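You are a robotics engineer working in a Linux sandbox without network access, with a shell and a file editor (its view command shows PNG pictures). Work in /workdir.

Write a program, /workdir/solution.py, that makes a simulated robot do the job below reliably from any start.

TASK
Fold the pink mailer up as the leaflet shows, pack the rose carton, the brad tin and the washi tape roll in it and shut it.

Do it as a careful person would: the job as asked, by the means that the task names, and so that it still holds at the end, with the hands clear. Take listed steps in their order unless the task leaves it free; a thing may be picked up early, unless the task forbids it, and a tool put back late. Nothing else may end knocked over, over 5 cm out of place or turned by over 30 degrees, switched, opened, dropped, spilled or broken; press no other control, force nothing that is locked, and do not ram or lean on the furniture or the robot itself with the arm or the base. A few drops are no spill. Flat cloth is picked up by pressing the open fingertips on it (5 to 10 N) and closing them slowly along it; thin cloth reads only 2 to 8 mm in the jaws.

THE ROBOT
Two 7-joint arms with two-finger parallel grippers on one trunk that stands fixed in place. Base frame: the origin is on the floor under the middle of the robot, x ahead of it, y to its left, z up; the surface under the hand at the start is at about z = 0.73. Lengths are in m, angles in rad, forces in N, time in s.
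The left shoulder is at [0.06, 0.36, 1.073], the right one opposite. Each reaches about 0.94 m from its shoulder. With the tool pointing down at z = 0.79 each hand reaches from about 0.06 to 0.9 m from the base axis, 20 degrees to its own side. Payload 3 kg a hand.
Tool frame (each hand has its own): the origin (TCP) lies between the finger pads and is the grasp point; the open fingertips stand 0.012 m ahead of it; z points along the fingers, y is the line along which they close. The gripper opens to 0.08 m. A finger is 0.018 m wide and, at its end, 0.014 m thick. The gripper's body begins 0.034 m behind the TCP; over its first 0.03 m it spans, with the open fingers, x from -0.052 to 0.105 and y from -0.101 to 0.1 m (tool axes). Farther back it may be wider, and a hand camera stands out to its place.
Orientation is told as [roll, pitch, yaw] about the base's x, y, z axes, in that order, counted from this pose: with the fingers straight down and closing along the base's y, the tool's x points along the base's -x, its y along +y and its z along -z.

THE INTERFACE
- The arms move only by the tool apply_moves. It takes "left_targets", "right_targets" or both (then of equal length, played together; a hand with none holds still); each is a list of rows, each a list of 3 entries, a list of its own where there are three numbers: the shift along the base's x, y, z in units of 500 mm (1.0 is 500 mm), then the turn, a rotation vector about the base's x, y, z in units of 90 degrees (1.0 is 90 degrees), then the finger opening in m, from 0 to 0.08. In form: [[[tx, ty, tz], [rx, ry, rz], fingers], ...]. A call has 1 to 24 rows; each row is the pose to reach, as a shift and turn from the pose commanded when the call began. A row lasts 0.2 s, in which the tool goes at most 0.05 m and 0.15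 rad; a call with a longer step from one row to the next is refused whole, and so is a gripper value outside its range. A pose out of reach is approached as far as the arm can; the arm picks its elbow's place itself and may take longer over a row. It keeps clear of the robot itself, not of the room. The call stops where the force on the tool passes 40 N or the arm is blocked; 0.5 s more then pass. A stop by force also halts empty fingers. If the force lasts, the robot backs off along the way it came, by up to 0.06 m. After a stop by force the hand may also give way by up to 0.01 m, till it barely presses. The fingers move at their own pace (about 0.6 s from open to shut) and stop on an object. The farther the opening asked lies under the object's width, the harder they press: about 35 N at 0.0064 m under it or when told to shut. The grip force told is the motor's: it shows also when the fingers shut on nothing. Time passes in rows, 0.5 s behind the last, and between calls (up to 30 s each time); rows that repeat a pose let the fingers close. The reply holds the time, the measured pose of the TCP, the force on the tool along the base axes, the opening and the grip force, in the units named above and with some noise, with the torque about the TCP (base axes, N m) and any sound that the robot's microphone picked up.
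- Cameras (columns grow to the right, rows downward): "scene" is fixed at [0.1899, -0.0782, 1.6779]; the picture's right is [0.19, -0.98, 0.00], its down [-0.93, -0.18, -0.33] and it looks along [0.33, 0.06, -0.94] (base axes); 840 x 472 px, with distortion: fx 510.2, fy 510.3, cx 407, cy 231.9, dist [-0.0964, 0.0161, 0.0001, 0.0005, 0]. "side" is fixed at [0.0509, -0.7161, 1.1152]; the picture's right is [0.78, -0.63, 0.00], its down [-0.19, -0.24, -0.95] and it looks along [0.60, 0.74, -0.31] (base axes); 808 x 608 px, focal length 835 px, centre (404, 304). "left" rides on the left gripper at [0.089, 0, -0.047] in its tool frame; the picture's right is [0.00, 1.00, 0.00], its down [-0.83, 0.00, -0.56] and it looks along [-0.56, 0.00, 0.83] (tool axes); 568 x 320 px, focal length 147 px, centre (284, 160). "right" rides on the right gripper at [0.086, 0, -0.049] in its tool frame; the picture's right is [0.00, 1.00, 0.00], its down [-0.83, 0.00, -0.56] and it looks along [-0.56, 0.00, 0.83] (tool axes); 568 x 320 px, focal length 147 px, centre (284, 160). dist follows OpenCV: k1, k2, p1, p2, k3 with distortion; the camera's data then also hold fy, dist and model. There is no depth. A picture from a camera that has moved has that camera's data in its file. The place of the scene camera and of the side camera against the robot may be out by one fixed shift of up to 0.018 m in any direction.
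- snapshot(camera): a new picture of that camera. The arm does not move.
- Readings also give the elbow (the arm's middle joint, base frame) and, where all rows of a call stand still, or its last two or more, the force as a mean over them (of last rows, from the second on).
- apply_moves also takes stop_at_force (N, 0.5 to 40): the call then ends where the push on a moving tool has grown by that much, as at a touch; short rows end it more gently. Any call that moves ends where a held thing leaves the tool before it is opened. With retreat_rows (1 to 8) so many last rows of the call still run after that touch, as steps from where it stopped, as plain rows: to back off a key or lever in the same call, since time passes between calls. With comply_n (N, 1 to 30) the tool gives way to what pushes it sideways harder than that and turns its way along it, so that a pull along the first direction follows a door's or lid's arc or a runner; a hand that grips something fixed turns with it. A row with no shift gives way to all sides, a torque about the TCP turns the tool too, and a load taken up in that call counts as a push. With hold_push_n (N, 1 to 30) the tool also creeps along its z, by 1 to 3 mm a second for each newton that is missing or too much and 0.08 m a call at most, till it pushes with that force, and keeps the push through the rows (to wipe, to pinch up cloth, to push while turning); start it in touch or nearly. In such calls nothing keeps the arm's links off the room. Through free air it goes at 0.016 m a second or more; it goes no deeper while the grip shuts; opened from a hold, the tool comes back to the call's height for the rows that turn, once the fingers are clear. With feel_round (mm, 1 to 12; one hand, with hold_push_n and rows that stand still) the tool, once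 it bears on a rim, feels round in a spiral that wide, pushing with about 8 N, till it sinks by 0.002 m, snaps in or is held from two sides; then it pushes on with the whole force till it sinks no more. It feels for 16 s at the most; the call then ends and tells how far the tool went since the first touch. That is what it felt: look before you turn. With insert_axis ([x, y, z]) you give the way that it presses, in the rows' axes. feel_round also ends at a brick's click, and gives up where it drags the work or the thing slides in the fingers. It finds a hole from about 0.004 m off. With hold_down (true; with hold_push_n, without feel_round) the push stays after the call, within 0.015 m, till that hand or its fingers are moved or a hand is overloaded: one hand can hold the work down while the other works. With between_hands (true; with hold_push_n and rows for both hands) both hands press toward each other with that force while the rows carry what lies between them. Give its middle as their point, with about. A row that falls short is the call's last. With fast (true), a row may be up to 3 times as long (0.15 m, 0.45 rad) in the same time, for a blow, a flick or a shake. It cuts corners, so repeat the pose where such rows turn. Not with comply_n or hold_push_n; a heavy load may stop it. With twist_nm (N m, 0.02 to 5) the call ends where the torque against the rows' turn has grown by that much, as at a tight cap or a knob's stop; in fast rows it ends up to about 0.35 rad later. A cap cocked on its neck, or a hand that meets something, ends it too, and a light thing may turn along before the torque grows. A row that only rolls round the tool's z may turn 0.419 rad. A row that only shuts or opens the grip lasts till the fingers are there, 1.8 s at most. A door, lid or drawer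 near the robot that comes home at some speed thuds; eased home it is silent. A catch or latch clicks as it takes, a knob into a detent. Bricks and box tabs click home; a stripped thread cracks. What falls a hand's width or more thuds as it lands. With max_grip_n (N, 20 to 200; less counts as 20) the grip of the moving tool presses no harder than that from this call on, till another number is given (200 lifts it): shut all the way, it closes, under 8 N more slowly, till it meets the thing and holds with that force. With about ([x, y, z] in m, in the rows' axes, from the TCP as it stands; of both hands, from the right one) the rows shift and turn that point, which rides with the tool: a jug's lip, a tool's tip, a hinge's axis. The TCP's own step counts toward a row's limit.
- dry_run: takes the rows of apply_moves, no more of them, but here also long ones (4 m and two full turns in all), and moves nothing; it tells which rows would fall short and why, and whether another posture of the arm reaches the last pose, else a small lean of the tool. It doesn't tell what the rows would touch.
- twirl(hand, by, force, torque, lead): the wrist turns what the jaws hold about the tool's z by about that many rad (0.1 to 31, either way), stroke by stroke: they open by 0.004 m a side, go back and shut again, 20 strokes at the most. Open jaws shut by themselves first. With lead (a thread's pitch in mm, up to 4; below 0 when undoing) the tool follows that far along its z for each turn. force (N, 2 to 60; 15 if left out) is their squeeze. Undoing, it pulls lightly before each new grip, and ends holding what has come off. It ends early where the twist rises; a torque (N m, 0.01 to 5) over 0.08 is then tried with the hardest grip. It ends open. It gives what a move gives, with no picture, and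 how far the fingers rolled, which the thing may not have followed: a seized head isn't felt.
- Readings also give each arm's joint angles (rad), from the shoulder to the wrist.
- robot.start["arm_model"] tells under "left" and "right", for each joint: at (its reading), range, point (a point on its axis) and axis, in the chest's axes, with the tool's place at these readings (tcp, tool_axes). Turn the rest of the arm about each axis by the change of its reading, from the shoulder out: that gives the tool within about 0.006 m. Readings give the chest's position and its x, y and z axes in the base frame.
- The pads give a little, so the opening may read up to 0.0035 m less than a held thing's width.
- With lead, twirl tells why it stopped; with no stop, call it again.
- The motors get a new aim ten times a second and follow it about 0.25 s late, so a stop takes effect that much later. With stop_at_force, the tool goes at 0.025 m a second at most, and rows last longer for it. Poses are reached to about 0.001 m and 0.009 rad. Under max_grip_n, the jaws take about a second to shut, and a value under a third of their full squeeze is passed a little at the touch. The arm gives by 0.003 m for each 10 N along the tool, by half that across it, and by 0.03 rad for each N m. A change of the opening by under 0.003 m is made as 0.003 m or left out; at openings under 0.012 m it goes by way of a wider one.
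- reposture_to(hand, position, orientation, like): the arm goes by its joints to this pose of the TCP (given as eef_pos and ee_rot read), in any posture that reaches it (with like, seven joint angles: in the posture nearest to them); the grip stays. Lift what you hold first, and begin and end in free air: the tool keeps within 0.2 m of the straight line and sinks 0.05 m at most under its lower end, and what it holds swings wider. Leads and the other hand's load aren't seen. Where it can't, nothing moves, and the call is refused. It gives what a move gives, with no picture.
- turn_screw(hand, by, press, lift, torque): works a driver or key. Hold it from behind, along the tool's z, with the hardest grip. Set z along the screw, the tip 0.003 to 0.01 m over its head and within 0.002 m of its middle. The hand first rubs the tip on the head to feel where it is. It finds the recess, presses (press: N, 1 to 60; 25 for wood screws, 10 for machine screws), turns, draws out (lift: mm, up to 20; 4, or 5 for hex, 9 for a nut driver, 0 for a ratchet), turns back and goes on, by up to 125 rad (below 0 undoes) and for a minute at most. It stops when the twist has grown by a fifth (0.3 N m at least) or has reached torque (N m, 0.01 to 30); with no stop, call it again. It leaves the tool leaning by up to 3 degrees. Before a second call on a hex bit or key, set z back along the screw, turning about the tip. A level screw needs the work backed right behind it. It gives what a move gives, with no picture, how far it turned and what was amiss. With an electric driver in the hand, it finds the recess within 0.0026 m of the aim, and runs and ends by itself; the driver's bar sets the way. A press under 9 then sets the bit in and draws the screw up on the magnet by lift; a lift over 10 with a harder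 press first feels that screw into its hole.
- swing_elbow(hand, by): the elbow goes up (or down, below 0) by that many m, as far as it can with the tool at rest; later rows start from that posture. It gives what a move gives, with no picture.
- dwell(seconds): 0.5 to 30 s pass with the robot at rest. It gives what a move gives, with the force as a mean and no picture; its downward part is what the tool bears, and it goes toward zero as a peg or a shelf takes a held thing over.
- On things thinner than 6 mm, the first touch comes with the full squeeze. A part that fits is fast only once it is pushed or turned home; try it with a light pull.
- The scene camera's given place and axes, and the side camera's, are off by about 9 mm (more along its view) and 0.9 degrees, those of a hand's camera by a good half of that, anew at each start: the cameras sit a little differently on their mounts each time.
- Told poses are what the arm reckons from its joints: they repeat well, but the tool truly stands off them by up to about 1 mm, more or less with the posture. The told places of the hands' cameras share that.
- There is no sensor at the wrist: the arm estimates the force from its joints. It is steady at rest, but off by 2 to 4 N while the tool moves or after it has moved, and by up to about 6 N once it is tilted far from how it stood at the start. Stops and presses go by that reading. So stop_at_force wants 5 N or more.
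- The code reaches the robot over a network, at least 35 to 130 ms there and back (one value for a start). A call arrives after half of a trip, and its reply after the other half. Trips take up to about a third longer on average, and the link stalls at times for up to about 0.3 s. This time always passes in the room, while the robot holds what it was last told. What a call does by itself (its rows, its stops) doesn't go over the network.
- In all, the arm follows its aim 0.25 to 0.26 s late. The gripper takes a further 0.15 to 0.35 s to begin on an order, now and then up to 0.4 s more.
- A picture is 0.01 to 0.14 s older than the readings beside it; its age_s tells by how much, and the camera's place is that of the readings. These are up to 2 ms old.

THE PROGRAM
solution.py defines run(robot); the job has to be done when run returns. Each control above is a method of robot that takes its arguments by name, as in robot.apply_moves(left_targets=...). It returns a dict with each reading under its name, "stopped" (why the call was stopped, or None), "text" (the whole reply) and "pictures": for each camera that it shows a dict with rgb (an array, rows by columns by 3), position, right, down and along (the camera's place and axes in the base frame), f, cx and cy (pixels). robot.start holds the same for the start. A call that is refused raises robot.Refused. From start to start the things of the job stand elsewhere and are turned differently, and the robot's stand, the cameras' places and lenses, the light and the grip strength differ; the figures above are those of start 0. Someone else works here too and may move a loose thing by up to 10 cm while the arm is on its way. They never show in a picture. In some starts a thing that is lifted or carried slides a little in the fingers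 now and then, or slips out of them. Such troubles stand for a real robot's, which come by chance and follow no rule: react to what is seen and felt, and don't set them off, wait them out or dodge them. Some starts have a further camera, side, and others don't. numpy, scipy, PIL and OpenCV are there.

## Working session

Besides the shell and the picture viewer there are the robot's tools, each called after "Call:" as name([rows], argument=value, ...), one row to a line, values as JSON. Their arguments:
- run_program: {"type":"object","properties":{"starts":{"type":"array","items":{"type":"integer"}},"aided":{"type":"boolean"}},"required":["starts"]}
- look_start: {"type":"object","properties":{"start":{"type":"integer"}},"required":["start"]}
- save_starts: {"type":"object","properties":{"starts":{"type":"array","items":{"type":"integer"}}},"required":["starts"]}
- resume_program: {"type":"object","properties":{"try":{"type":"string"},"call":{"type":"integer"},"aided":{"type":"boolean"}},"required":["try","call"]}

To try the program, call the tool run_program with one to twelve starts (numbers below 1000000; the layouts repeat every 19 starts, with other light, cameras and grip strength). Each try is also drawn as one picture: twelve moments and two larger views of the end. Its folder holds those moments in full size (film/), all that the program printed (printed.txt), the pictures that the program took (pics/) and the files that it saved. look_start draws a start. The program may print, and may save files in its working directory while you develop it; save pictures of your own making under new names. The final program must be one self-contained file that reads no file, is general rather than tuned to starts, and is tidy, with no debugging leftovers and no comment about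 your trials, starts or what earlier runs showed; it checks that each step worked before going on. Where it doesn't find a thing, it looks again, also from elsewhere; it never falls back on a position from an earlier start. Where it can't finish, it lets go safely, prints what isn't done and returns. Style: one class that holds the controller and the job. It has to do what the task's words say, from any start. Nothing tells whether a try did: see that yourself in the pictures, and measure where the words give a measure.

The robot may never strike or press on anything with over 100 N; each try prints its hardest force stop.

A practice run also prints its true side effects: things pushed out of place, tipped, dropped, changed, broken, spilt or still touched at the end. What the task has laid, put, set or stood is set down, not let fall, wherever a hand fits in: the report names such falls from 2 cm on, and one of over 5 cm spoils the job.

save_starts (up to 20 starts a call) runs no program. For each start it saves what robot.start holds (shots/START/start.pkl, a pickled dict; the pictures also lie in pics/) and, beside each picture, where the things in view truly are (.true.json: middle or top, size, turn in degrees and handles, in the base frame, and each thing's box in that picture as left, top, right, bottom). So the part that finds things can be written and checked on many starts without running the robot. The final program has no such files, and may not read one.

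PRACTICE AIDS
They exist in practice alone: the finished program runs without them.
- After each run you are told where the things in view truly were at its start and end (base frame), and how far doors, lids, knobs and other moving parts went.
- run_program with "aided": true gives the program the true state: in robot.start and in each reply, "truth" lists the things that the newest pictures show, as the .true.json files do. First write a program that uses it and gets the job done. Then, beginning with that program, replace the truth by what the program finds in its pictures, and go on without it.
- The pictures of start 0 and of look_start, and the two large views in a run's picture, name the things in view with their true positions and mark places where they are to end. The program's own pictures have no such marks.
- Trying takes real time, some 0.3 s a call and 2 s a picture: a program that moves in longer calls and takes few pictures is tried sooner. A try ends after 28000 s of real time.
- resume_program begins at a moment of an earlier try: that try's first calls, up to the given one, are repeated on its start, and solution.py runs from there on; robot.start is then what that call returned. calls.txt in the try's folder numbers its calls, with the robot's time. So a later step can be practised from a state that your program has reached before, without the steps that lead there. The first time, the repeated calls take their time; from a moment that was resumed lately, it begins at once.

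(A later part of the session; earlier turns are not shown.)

```bash
cd /workdir; cat src/6_shut.py src/7_run.py; cat dev/b.py; ls dev
```

```text
    # ------------------------------------------------------------------ packing

    def in_box(self, place):
        return (rz(-self.box[2]) @ (vec(*place[:2], 0) - vec(*self.box[:2], 0)))[:2]

    def overlook(self, place, height):
        """Put the left hand's camera straight over a place, and take a picture."""
        axes = rx(-12) @ rz(-90) @ DOWN
        self.swing_to('left', touching((place[0], place[1] + 30, height), axes, (89, 0, -47), 80), 35)
        return self.picture('left')

    def find_thing(self, name):
        """Look for a thing on the board, then all round the mailer."""
        places = [] if self.board is None else [self.board]
        places += [self.box[:2] + offset for offset in ((0, 280), (0, 120), (120, 280), (-80, 400))]
        for place in places:
            found = self.spot_things(self.overlook(place, 290), place, 480, 6)
            if name in found and np.abs(self.in_box(found[name])).max() > 75:
                return found[name]
        raise RuntimeError(f'the {name} was not found')

    def pack(self, name, over, goal, offset, tilt):
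        """Lift a thing into the free part of the box, and slide it along the floor to its place."""
        axes = rx(tilt) @ rz(90) @ DOWN

        def holding(place, height, opening=0):
            return touching((place[0], place[1] + offset, height), axes, (0, 0, 12), opening)

        def frame(place):
            return vec(*place[:2], self.box[2] + (wrap(place[2] + 90 - self.box[2], 180) if 'carton' in name else 0))

        place = self.find_thing(name)
        self.swing_to('left', self.world(holding((0, 0), 110, 65), box=frame(place)), 25)
        place = self.spot_things(self.picture('left'), place, 150, 6).get(name)
        if place is None:
            raise RuntimeError(f'the {name} is no longer where it was')
        grasp = self.world(holding((0, 0), 17.5, 65), box=frame(place))
        self.move({'left': [shifted(grasp, z=90), shifted(grasp, z=30)]})
        self.move({'left': [grasp]}, step=10)
        self.move({'left': jaws(grasp, 0, 0)}, max_grip_n=20)
        self.lift('left', 85, step=30)
        self.go('left', [holding(over, 100)], step=30)
        self.look()
        if self.measured('left')[2] < 30:
            raise RuntimeError(f'the {name} is not in the jaws')
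        self.go('left', [holding(over, 100), holding(over, 30)], step=25)
        self.go('left', [holding(over, 17), holding(goal, 16.5), holding(goal, 15.2)], step=4)
        loose = holding(goal, 15.2, THINGS[name][1] + 4)
        self.go('left', [loose] * 3 + [shifted(loose, z=85)], step=20)
        if 'carton' in name:
            self.go('left', [holding((22, 26), 60), holding((22, 26), 15)], step=20)
            self.go('left', [holding((-4.5, 26), 15)], step=5)
            self.go('left', [holding((6, 26), 15), holding((6, 26), 100)], step=30)
        self.move({'left': [self.aim['left']]}, max_grip_n=200)
        self.check_contents()

    def check_contents(self):
        view = self.overlook(self.box[:2] - (15, 0), 230)
        self.look()
        self.contents = {name: self.in_box(place) for name, place in self.spot_things(view, self.box, 200, CARD).items()
                         if np.all(np.abs(self.in_box(place)) < (60, 36))}

    def packed(self, name):
        return name in self.contents

    # ------------------------------------------------------------------ shutting

    @staticmethod
    def on_lid(angle, pose):
        """A pose given from the middle of the lid's crease, with y along the lid and z off its inner face."""
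        axes, shift = panel_frames({'back': 90.5, 'lid': angle - .5})['lid']
        return axes @ (pose[0] + vec(0, 104.4, CARD / 2)) + shift, axes @ pose[1], pose[2]

    def fold_flaps(self):
        """Crease the tuck so that it stays springy, and squeeze both wings flat so that they stay square."""
        slanted, straight = rz(-66) @ rx(90), rx(90)

        def by_wing(angle, opening=0):
            return vec(72, 0, 0) + ry(-angle) @ vec(31, 62, 0), ry(-angle) @ slanted, opening

        def by_tuck(angle, opening=0):
            return vec(20, 99.6, 0) + rx(angle) @ vec(0, 38, 0), rx(angle) @ straight, opening

        def over_wing(x, z, opening):
            return touching((x, 62, z), slanted, (-8.7, opening / 2, 11.7), opening)

        def at_edge(angle, gap=0):
            return over_wing(73.5 + 42 * cos(angle) + gap, 42 * sin(angle) - interp(angle, (47, 90), (5, 10)), 46)

        def go(side, lid, poses, **options):
            self.go(SIDES[side], [self.on_lid(lid, pose) for pose in poses], side, **options)

        def both(left, right, **options):
            self.move({'left': [self.world(self.on_lid(*pair), -1) for pair in left],
                       'right': [self.world(self.on_lid(*pair)) for pair in right]}, **options)

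        def flatten_wing(side):
            go(side, -35, [by_wing(a) for a in sweep(0, 75, 9) + [62, 49, 36]] + jaws(by_wing(36), 15, 25, 25)
               + [drawn_back(by_wing(36, 25), 36), at_edge(35, 22)], step=20)
            go(side, -35, [at_edge(35, 3)] + [at_edge(a) for a in [35] + sweep(35, 94, 7)], step=8)
            go(side, -35, [over_wing(*place) for place in ((62, 30, 40), (54, 26, 32), (46, 20, 24), (42, 14, 17), (42, 8, 10))]
               + jaws(over_wing(42, 6.5, 8), 0, 0, 0), step=5)

        lid = max(self.folds['lid'], -37)
        self.swing_to('left', self.world(self.on_lid(lid, drawn_back(by_wing(0, 50), 70)), -1))
        go(-1, lid, [by_wing(0, 50)], step=20)
        self.pinch('left', self.on_lid(lid, by_wing(0, 50)), -1)
        go(-1, -15, [by_wing(0)])
        self.swing_to('right', self.world(self.on_lid(-15, drawn_back(by_tuck(0, 40), 60))))
        go(1, -15, [by_tuck(0, 40)], step=20)
        self.pinch('right', self.on_lid(-15, by_tuck(0, 40)))
        bends = [(interp(a, (0, 84), (-15, -40)), a) for a in sweep(0, 84, 8) + [70, 56, 42]]
        both([(lid, by_wing(0)) for lid, _ in bends], [(lid, by_tuck(a)) for lid, a in bends])
        clear = drawn_back(by_tuck(42, 25), 40)
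        go(1, bends[-1][0], jaws(by_tuck(42), 15, 25, 25) + [clear, shifted(clear, x=100)], step=25)
        go(-1, -35, [by_wing(0)])
        self.swing_to('right', self.world(self.on_lid(-35, drawn_back(by_wing(0, 40), 70))))
        go(1, -35, [by_wing(0, 40)], step=20)
        self.pinch('right', self.on_lid(-35, by_wing(0, 40)))
        flatten_wing(1)
        flatten_wing(-1)
        away = [(-35, over_wing(42, opening - 3, opening)) for opening in (20, 30, 42, 56)]
        away += [(-35, over_wing(100, 53, 56)), (-35, over_wing(160, 53, 56))]
        both(away, away, step=14)
        self.folds.update({'lid': -35, 'tuck': 38, 'left wing': 97, 'right wing': 97})
        self.stand_back(*HANDS)
        self.look('lid', 'tuck', 'left wing', 'right wing')

    def shut_lid(self):
        """With the box pinned, swing the lid over, pinch the tuck in behind the front wall and press the lid home."""
        def pin(height, x=79):
            return touching((x, -25, height), ry(78) @ DOWN, (-8.7, 0, 11.7), 22)

        def shoving(lid, along=0, gap=0, x=-25):
            axes = rx(90 + interp(lid, (-32, 0, 46), (-8, -38, -86)))
            return self.on_lid(lid, touching((x, along + interp(lid, (-32, 0), (94, 84)), -1.5 - gap), axes, (0, 14, 12), 0))

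        def astride(lid, opening, slant, along=68):
            return self.on_lid(lid, touching((-25, along, -1.5), rx(90 + slant), (0, -opening / 2, 12), opening))

        def wedging(lid, tuck):
            span = vec(31.6 + 29 * cos(tuck) + 1.5 * sin(tuck), 29 * sin(tuck) - 1.5 * cos(tuck) + 1.5)
            return astride(lid, np.hypot(*span), -np.degrees(np.arctan2(*span)))

        lid = self.folds['lid']
        self.swing_to('right', self.world(shoving(lid, 8, 10, 170)))
        self.swing_to('left', self.world(pin(110, 140), -1), 40)
        self.look()
        self.pin_down('left', pin(56), 12, -1)
        self.go('right', [shoving(lid, 8, 10), shoving(lid, 0, 8)], step=30)
        self.go('right', [shoving(angle) for angle in [lid] + sweep(lid, 46, 5.3)])
        self.go('right', [astride(46, 0, -92, 70), astride(46, 30, -94, 69), astride(46, 58, -92), astride(46, 60, -82),
                          wedging(46, 36)])
        self.go('right', [wedging(interp(tuck, (38, 108), (46, 54)), tuck) for tuck in [38] + sweep(38, 108, 5)])
        self.go('right', [wedging(angle, 108) for angle in sweep(54, 70, 2.4)])
        self.go('right', [astride(71, 44, -44), astride(72, 50, -56), astride(74, 50, -72), astride(75, 50, -84)])
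        self.go('left', [pin(58)], -1, step=4)
        self.go('left', [pin(62, 110)], -1, step=10)
        self.go('right', [astride(76, 48, -96), astride(78, 30, -98), astride(80, 12, -96), astride(84, 12, -93),
                          shifted(astride(90, 12, -90), z=4)])
        self.press_down('right', self.force('right')[2] + 15, 20, step=2)
        self.let_up('right')
        self.go('left', [pin(130, 160)], -1)
        self.folds.update({'lid': 90, 'tuck': 89})
        self.stand_back(*HANDS)
        self.look('lid')

    # ------------------------------------------------------------------ the job

    def let_go(self):
        """Take the load off both hands, open them and draw them away from the mailer."""
        self.holder = self.pressing = None
        self.relax(*HANDS)
        for hand in HANDS:
            pose = drawn_back(self.aim[hand], 3)[:2] + (min(self.measured(hand)[2] + 14, 80),)
            self.move({hand: [pose] * 3 + [drawn_back(pose, 45)]}, step=12, max_grip_n=200)

    def recover(self):
        self.let_go()
        self.stand_back(*HANDS)
        self.look(*(name for name in self.folds if abs(self.folds[name]) > 3), 'front', 'back', 'lid', stray=32)

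    def ensure(self, what, done, step, *arguments):
        """Repeat a step, four times at the most, till the cameras show that it is done."""
        for _ in range(4):
            if done():
                return
            try:
                step(*arguments)
            except RuntimeError as trouble:
                print(f'{what}: {trouble}')
                self.recover()
        if not done():
            raise RuntimeError(f'could not {what}')

    def bent(self, least, *names):
        return lambda: all(self.folds[name] > least for name in names)

    def fold_box(self):
        self.ensure('turn the blank', self.blank_in_place, self.turn_blank)
        self.ensure('raise the front wall', self.bent(60, 'front'), self.raise_front)
        self.ensure('raise the back wall', self.bent(60, 'back'), self.raise_back)
        for side in (1, -1):
            ears = f'{SIDES[side]} front ear', f'{SIDES[side]} back ear'
            self.ensure(f'fold the {SIDES[side]} ears in', self.bent(55, *ears), self.fold_ears, side)
        for side in (-1, 1):
            self.ensure(f'raise the {SIDES[side]} wall', self.bent(30, f'{SIDES[side]} outer'), self.raise_side, side)
        for side in (1, -1):
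            self.ensure(f'roll the {SIDES[side]} wall in', lambda: self.latched(side), self.roll_side_in, side)

    def fill_box(self):
        self.hold_front(-1)
        self.carry(self.free_spot((480, -60), 70, 200, 200, 260))
        self.stand_back(self.release_front())
        for name, *way in (('rose carton', (-21, 14), (-23, 20), -8, 8), ('brad tin', (22, 16), (23, 26), -3, 8),
                           ('washi tape roll', (4, -23), (5, -14), -5, 0)):
            self.ensure(f'pack the {name}', lambda: self.packed(name), self.pack, name, *way)

    def shut_box(self):
        self.ensure('fold the flaps', self.bent(80, 'left wing', 'right wing'), self.fold_flaps)
        self.ensure('shut the lid', self.bent(85, 'lid'), self.shut_lid)

    def run(self):
        try:
            self.find_blank()
            self.fold_box()
            self.fill_box()
            self.shut_box()
        except RuntimeError as trouble:
            print(f'Not done: {trouble}')
            self.let_go()
        else:
            print('The mailer is folded, packed and shut.')


def run(robot):
    MailerPacker(robot).run()
"""python3 dev/b.py [final | aided override norecover until=... state=PATH]"""
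import sys, glob, base64
src=''.join(open(f).read()+('\n' if i<6 else '') for i,f in enumerate(sorted(glob.glob('/workdir/src/[1-7]*.py'))))
src=src.replace('\n\n\n\nclass','\n\n\nclass').replace('\n\n\n    # ---','\n\n    # ---')
if sys.argv[1:]!=['final']:
    D={}
    for a in sys.argv[1:]:
        k,_,v=a.partition('='); D[k]=v or True
    if 'state' in D:
        f=glob.glob(D['state'])[0]; print('resume at',f); D['state']=base64.b64encode(open(f,'rb').read()).decode()
    src+='\n\nDEV = %r\n'%D+open('/workdir/dev/hook.py').read()
open('/workdir/solution.py','w').write(src)
compile(src,'solution.py','exec')
b.py
bias.py
e1.py
e10.py
e11.py
e12.py
e13.py
e14.py
e15.py
e16.py
e17.py
e18.py
e19.py
e2.py
e20.py
e21.py
e22.py
e23.py
e24.py
e25.py
e26.py
e27.py
e28.py
e3.py
e4.py
e5.py
e6.py
e7.py
e8.py
e9.py
fake.py
fit2.py
fitcoll.py
geo.py
hook.py
kin.py
l.py
lib.py
m.py
mk.sh
model.py
off.py
rect.py
replay.py
shut.py
stages.py
sub.py
t1.py
t2.py
t3.py
t4.py
t5.py
t6.py
t7.py
t8.py
v1.py
v2.py
x1.py
```

```bash
cd /workdir; cat dev/hook.py dev/l.py dev/sub.py dev/off.py dev/replay.py; ls runs/062_start3 | head -80
```

```text
# ====================================================================== DEV HOOK (not in the final program)
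import pickle, time, base64, traceback
np.set_printoptions(precision=1, suppress=True, linewidth=220)
TN = {'front': 'front wall', 'back': 'back wall', 'lid': 'lid', 'tuck': 'tuck flap'}
for _h in HANDS:
    TN.update({f'{_h} front ear': f'{_h} front ear', f'{_h} back ear': f'{_h} back ear', f'{_h} wing': f'{_h} lid wing',
               f'{_h} outer': f'{_h} outer wall', f'{_h} top': f'{_h} wall top', f'{_h} inner': f'{_h} inner wall'})
import builtins
_LOG = open('log.txt', 'w', buffering=1)
def print(*a): builtins.print(*a, file=_LOG)
def short(n): return ''.join(w[0].upper() for w in n.split()[:-1]) + n.split()[-1][:3]
def pack_shot(shot):
    d = dict(shot); d['rgb'] = cv2.imencode('.png', shot['rgb'])[1].tobytes(); return d
class Proxy:
    def __init__(s, r): s.r, s.n, s.start, s.Refused, s.T, s.t, s.peak = r, 0, r.start, r.Refused, {}, 0, 0
    def __getattr__(s, name):
        def call(**k):
            s.n += 1
            rep = getattr(s.r, name)(**k)
            if name == 'snapshot':
                s.shot = rep['pictures'][k['camera']]; t = rep.get('truth') or []
                if isinstance(t, dict): t = [x for v in t.values() for x in (v.get('things', []) if isinstance(v, dict) else v if isinstance(v, list) else [])]
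                s.T.update({x['name']: x for x in t})
            else:
                s.t = rep.get('clock', s.t)
                where = ' '.join('%s:%d' % (f.name, f.lineno) for f in traceback.extract_stack()[-6:-1] if f.name not in ('move', 'go', 'ensure', 'run', 'call', 'lift'))
                if rep['stopped']: print('   #%d STOP %s [%s]' % (s.n, rep['stopped'][:150], where))
                if 'heard' in rep['text']: print('   #%d %s' % (s.n, rep['text'][rep['text'].index('heard'):][:50].split('\n')[0]))
                f = [np.linalg.norm(rep[h + '_ft_force']) for h in HANDS]
                if DEV.get('heights') and min(rep[h + '_eef_pos'][2] for h in HANDS) < .747: print('   #%d z' % s.n, [round(rep[h + '_eef_pos'][2] * 1000 - 742, 1) for h in HANDS], [np.round(rep[h + '_ft_force']).tolist() for h in HANDS])
                if DEV.get('trace') and any(t in where for t in DEV['trace'].split(',')): print('   #%d' % s.n, where.split()[-1], ' '.join('%s z%.1f o%.1f g%.0f %s' % (h[0], rep[h + '_eef_pos'][2] * 1000 - 730, rep[h + '_opening'] * 1000, rep[h + '_grasp_force'], np.round(rep[h + '_ft_force']).astype(int)) for h in HANDS))
                if max(f) > 26 or 'hold_push_n' in k: print('   #%d force %s [%s]' % (s.n, np.round(f), where))
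            return rep
        return call
class Dev(MailerPacker):
    def __init__(s, robot):
        p = Proxy(robot)
        if DEV.get('state'):
            st = pickle.loads(base64.b64decode(DEV['state'])); p.n = st.pop('call'); s.skip = st.pop('what')
            s.clicked = False; s.locked = set(); s.__dict__.update(st); s.robot = p; s.pattern, s.rim = s.sample_pattern()
        else: super().__init__(p); s.skip = None
        s.shots = []
    def picture(s, camera):
        v = super().picture(camera); s.shots.append((camera, pack_shot(s.robot.shot), v['hands'])); v['shot'] = s.shots[-1]; return v
    def truth(s, extra=('scene',)):
        if not DEV.get('aided'): return None
        for c in extra: s.robot.snapshot(camera=c)
        T = s.robot.T; b = T.get('pink mailer')
        box = None if b is None else vec(b['centre'][0] * 1000, b['centre'][1] * 1000, s.box[2] + wrap(b['yaw'] - s.box[2]) if s.box is not None else b['yaw'])
        return dict(box=box, tilt=b and b['tilt'], folds={k: T['pink mailer ' + n]['now'] for k, n in TN.items() if 'pink mailer ' + n in T},
                    things={n: vec(T[n]['centre'][0] * 1000, T[n]['centre'][1] * 1000, T[n]['yaw'], T[n]['centre'][2] * 1000 - 730, T[n]['tilt']) for n in THINGS if n in T})
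    def dump(s, kind, **d): pickle.dump(dict(d, mounts=s.mounts, call=s.robot.n), open('%s_%04d.pkl' % (kind, s.robot.n), 'wb'))
    def peek(s, tag, *cams):
        s.robot.T = {}; t = s.truth(cams or ('scene', 'left', 'right'))
        if t: print('   peek', tag, '#%d' % s.robot.n, t['box'] - s.box, t['tilt'], ' '.join('%s %.0f' % (short(k), v) for k, v in t['folds'].items() if abs(v) > 2), s.force('left').round(), s.force('right').round())
    def look(s, *loose, **k):
        s.robot.T = {}; s.shots = []; before = s.box.copy(), dict(s.folds); err = None; t0 = time.process_time()
        try: super().look(*loose, **k)
        except RuntimeError as e: err = e
        dt = time.process_time() - t0; t = s.truth(); caller = traceback.extract_stack()[-2].name
        s.dump('look', shots=s.shots, before=before, after=(s.box.copy(), dict(s.folds)), loose=loose, kw=k, truth=t, caller=caller)
        line = '  #%d t=%.0f %s %.1fs q=%.2f %s' % (s.robot.n, s.robot.t, caller, dt, s.quality, 'FAILED' if err else '')
        if t and t['box'] is not None:
            d = s.box - t['box']; bad = {n: s.folds[n] - v for n, v in t['folds'].items() if abs(s.folds[n] - v) > 4}
            print(line, t['box'], 'tilt %d' % t['tilt'] if t['tilt'] else '', 'moved', t['box'] - before[0], 'err', d, '|', ' '.join('%s %.0f' % (short(n), t['folds'][n]) for n in (loose if len(loose) < 9 else t['folds']) if n in t['folds']), '|', ' '.join('%s %.0f%+.0f' % (short(n), t['folds'][n], e) for n, e in bad.items()))
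            if DEV.get('override') and (err or np.abs(d).max() > 3 or any(abs(e) > 7 for e in bad.values())):
                print('     OVERRIDE'); err = None; s.folds.update(t['folds'])
                if np.abs(d).max() > 2: s.box = t['box']
        else: print(line, s.box, 'moved', s.box - before[0], ' '.join('%s %.0f' % (short(n), s.folds[n]) for n in loose))
        if err: raise err
    def go(s, *a, **k):
        super().go(*a, **k); f = traceback.extract_stack()[-2]
        if f.name in DEV.get('peek', '').split(','): s.peek('%s:%d' % (f.name, f.lineno))
    def fit_model(s, *a, **k): s.quality = super().fit_model(*a, **k); return s.quality
    def find_blank(s):
        if s.skip: return
        s.quality = 0; t0 = time.process_time()
        try: super().find_blank()
        finally:
            t = s.truth(); s.dump('find', shots=s.shots, box=s.box, truth=t)
            print('found', s.box, 'q=%.2f' % s.quality, '%.0fs' % (time.process_time() - t0), t and t['box'], {k: v.round(1).tolist() for k, v in s.mounts.items()}, s.board)
    def spot_things(s, view, middle, size, floor, *a, **k):
        f = super().spot_things(view, middle, size, floor, *a, **k); s.robot.T = {}; t = s.truth((view['camera'], 'scene'))
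        s.dump('spot', shots=[view['shot']], middle=middle, size=size, floor=floor, found=f, truth=t, box=s.box)
        near = {n: v for n, v in (t['things'] if t else {}).items() if np.abs(v[:2] - middle[:2]).max() < size / 2 - 20 and abs(v[3] - floor - 10) < 2}
        print('  #%d spot %d' % (s.robot.n, size), {n.split()[-1]: (v - t['things'][n][:3]).round(1).tolist() if t and n in t['things'] else v.round().tolist() for n, v in f.items()}, 'missing', [n for n in near if n not in f])
        if DEV.get('override') and t and (set(near) - set(f) or any(n in t['things'] and np.abs(f[n][:2] - t['things'][n][:2]).max() > 4 for n in f)):
            print('     OVERRIDE'); f = {n: v[:3] for n, v in near.items()}
        return f
    def ensure(s, what, done, step, *a):
        if s.skip and what != s.skip: return
        s.skip = None
        st = {k: v for k, v in s.__dict__.items() if k not in ('robot', 'pattern', 'rim', 'shots', 'skip')}
        st['reading'] = {k: v for k, v in st['reading'].items() if k not in ('pictures', 'truth')}
        pickle.dump(dict(st, call=s.robot.n, what=what), open('state_%04d_%s.pkl' % (s.robot.n, what.replace(' ', '_')), 'wb'))
        if DEV.get('until') == what: raise SystemExit
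        print('== #%d t=%.0f %s' % (s.robot.n, s.robot.t, what)); super().ensure(what, done, step, *a)
    def recover(s):
        s.peek('trouble')
        if DEV.get('norecover'): raise SystemExit
        super().recover()
def run(robot):
    try: Dev(robot).run()
    except SystemExit: print('dev end')
    except Exception: print(traceback.format_exc())
    builtins.print(open('log.txt').read().split('\n')[-2][:150])
"""python3 dev/l.py RUN [all]  -> notable lines of each start's log"""
import sys,glob,re
for d in sorted(glob.glob('/workdir/runs/%s*'%sys.argv[1]),key=lambda d:int(d.split('start')[-1])):
    L=open(d+'/log.txt').read().split('\n'); print('#####',d.split('/')[-1])
    pat=sys.argv[2] if len(sys.argv)>2 else None
    for i,l in enumerate(L):
        nxt=L[i+1] if i+1<len(L) else ''
        l=re.sub(r' \(the readings.*?(\[|$)',r' \1',l); l=re.sub(r'; the commanded pose.*?(\[|$)',r' \1',l); l=re.sub(' +',' ',l)
        if pat:
            if re.search(pat,l): print(l[:230])
        elif 'OVERRIDE' in nxt or 'FAILED' in l or ('STOP' in l and 'left the tool' not in l) or 'trouble' in l or (l and l[0] not in ' =f') or l.startswith('fold'): print(l[:230])
def sub(f,a,b):
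    import glob
    f=glob.glob('/workdir/src/%s*.py'%f)[0] if isinstance(f,int) else f
    s=open(f).read(); assert s.count(a)==1,(f,s.count(a),a); open(f,'w').write(s.replace(a,b))
"""offline helpers: load the program's code, replay saved pictures"""
import sys, glob, pickle, json, time, numpy as np
SRC=''.join(open(f).read() for f in sorted(glob.glob('/workdir/src/[1-7]*.py')))
exec(compile(SRC,'SOL','exec'))
np.set_printoptions(precision=1,suppress=True,linewidth=220)
ST=pickle.load(open('/workdir/shots/0/start.pkl','rb'))
class Stub:
    class Refused(Exception): pass
    def __init__(s,start=ST): s.start=start
    def snapshot(s,camera): return {'pictures':{camera:s.pics[camera]}}
class Off(MailerPacker):
    def __init__(s,start=ST): super().__init__(Stub(start)); s.hands=None
    def measured(s,h): return s.hands[h] if getattr(s,'hands',None) else super().measured(h)
    def load(s,rec):
        cam,shot,hands=rec; shot=dict(shot); shot['rgb']=cv2.imdecode(np.frombuffer(shot['rgb'],np.uint8),1)
        s.robot.pics={cam:shot}; s.hands=hands; v=MailerPacker.picture(s,cam); v['raw']=shot['rgb']; return v
def draw(j,view,scale=2,box=None,folds=None,reach=3):
    im=cv2.resize(np.clip(view.get('raw',view['rgb']),0,255).astype(np.uint8)[...,::-1],None,fx=scale,fy=scale,interpolation=cv2.INTER_CUBIC)
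    m=cv2.resize(view['open'],None,fx=scale,fy=scale)<.5; im[m]=(im[m]*.6+[60,30,0]).astype(np.uint8)
    P=j.placed_panels(j.box if box is None else box,j.folds if folds is None else folds); rim=j.match_rim(view,P,reach)
    if rim:
        for p,f,ok,w in zip(rim['pixel'],rim['found'],rim['matched'],rim['weight']):
            good=ok and np.linalg.norm(p-f)<1.2
            cv2.circle(im,tuple((((p+.5)*scale-.5)*4).astype(int)),4,(0,160,0) if good else (0,0,255) if not ok else (255,0,0),-1,cv2.LINE_AA,2)
    return im
"""python3 dev/replay.py GLOB... [draw]  -> rerun look() on saved pictures"""
exec(open('/workdir/dev/off.py').read())
def short(n): return ''.join(w[0].upper() for w in n.split()[:-1]) + n.split()[-1][:3]
class R(Off):
    def picture(s,c): return s.views[c]
    def fit_model(s,*a,**k): s.q=super().fit_model(*a,**k); return s.q
CAL={}
def recal(f):
    import os
    g=glob.glob(os.path.dirname(f)+'/find_*.pkl') or glob.glob('/workdir/runs/*_start%s/find_*.pkl'%os.path.dirname(f).split('start')[1]); g=sorted(g)[-1]
    if g not in CAL:
        d=pickle.load(open(g,'rb')); j=Off(); V=[j.load(r) for r in d['shots'][-9:]]; j.box=d['box']
        q=j.fit_model(V,{},tuple(j.mounts),(12,8,8,5,3,2,2)); CAL[g]=j.mounts; print('recal',g[14:17],'q %.2f'%q,j.box-d['truth']['box'] if d['truth'] else '',[v.round(1).tolist() for v in j.mounts.values()][:2])
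    return CAL[g]
files=sorted(f for a in sys.argv[1:] if '*' in a or a.endswith('pkl') for f in glob.glob('/workdir/runs/'+a)); ims=[]; E=[]
for f in files:
    d=pickle.load(open(f,'rb')); j=R(); j.mounts=recal(f) if 'recal' in sys.argv else d['mounts']; j.views={r[0]:j.load(r) for r in d['shots']}
    j.box,j.folds=d['before'][0].copy(),dict(d['before'][1]); t=d['truth']; t0=time.time()
    for k,v in d.get('extra',{}).items(): setattr(j,k,v)
    try: j.look(*d['loose'],**d['kw']); ok=''
    except RuntimeError: ok='FAILED'
    if t and t['box'] is not None:
        e=j.box-t['box']; E.append(e); bad={n:j.folds[n]-v for n,v in t['folds'].items() if abs(j.folds[n]-v)>4}
        if 'quiet' not in sys.argv or ok or np.abs(e).max()>2.5 or any(abs(x)>7 for x in bad.values()):
            print(f[14:17],f[-8:-4],'%-13s'%d['caller'],'q %.2f'%j.q,ok,e,' '.join('%s %.0f%+.0f'%(short(n),t['folds'][n],x) for n,x in bad.items()))
    else: print(f[14:17],f[-8:-4],'%-13s'%d['caller'],'q %.2f'%j.q,ok,j.box,' '.join('%s %.0f'%(short(n),j.folds[n]) for n in d['loose']))
    if 'truth' in sys.argv: j.box=t['box']; j.folds.update(t['folds'])
    if 'draw' in sys.argv:
        row=[]
        for v in j.views.values():
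            im=draw(j,v,3); c=np.clip(j.project(v,vec(*j.box[:2],40))[0]*3,(400,300),(568*3-400,320*3-300)).astype(int); im=im[c[1]-300:c[1]+300,c[0]-400:c[0]+400].copy()
            cv2.putText(im,f[-8:-4]+' '+d['caller'],(5,20),0,.7,(0,255,255),2); row.append(im)
        ims.append(np.hstack(row[:2]))
if E: print('n',len(E),'rms',np.sqrt(np.mean(np.square(E),0)).round(2).tolist(),'mean',np.mean(E,0).round(2).tolist())
if ims: cv2.imwrite('/workdir/v/a.png',np.vstack(ims))
calls.txt
film
film.png
find_0018.pkl
log.txt
look_0025.pkl
look_0040.pkl
look_0047.pkl
look_0053.pkl
look_0060.pkl
look_0083.pkl
look_0090.pkl
look_0106.pkl
look_0119.pkl
look_0126.pkl
look_0150.pkl
look_0157.pkl
look_0173.pkl
look_0193.pkl
look_0198.pkl
look_0205.pkl
look_0219.pkl
look_0228.pkl
look_0235.pkl
look_0249.pkl
look_0254.pkl
look_0270.pkl
look_0279.pkl
look_0286.pkl
look_0302.pkl
look_0306.pkl
look_0324.pkl
look_0365.pkl
look_0370.pkl
look_0377.pkl
look_0416.pkl
look_0420.pkl
look_0444.pkl
look_0475.pkl
look_0498.pkl
look_0517.pkl
look_0540.pkl
look_0559.pkl
look_0594.pkl
look_0601.pkl
look_0659.pkl
look_0666.pkl
look_0723.pkl
look_0730.pkl
look_0789.pkl
look_0796.pkl
look_0854.pkl
pics
printed.txt
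solution.py
spot_0428.pkl
spot_0433.pkl
spot_0477.pkl
spot_0482.pkl
spot_0487.pkl
spot_0519.pkl
spot_0524.pkl
spot_0529.pkl
spot_0561.pkl
state_0018_turn_the_blank.pkl
state_0053_raise_the_front_wall.pkl
state_0083_raise_the_back_wall.pkl
state_0193_fold_the_right_ears_in.pkl
state_0219_fold_the_left_ears_in.pkl
state_0249_raise_the_left_wall.pkl
state_0270_raise_the_right_wall.pkl
state_0302_roll_the_right_wall_in.pkl
state_0365_roll_the_left_wall_in.pkl
state_0423_pack_the_rose_carton.pkl
state_0477_pack_the_brad_tin.pkl
state_0519_pack_the_washi_tape_roll.pkl
state_0561_fold_the_flaps.pkl
state_0594_shut_the_lid.pkl
```

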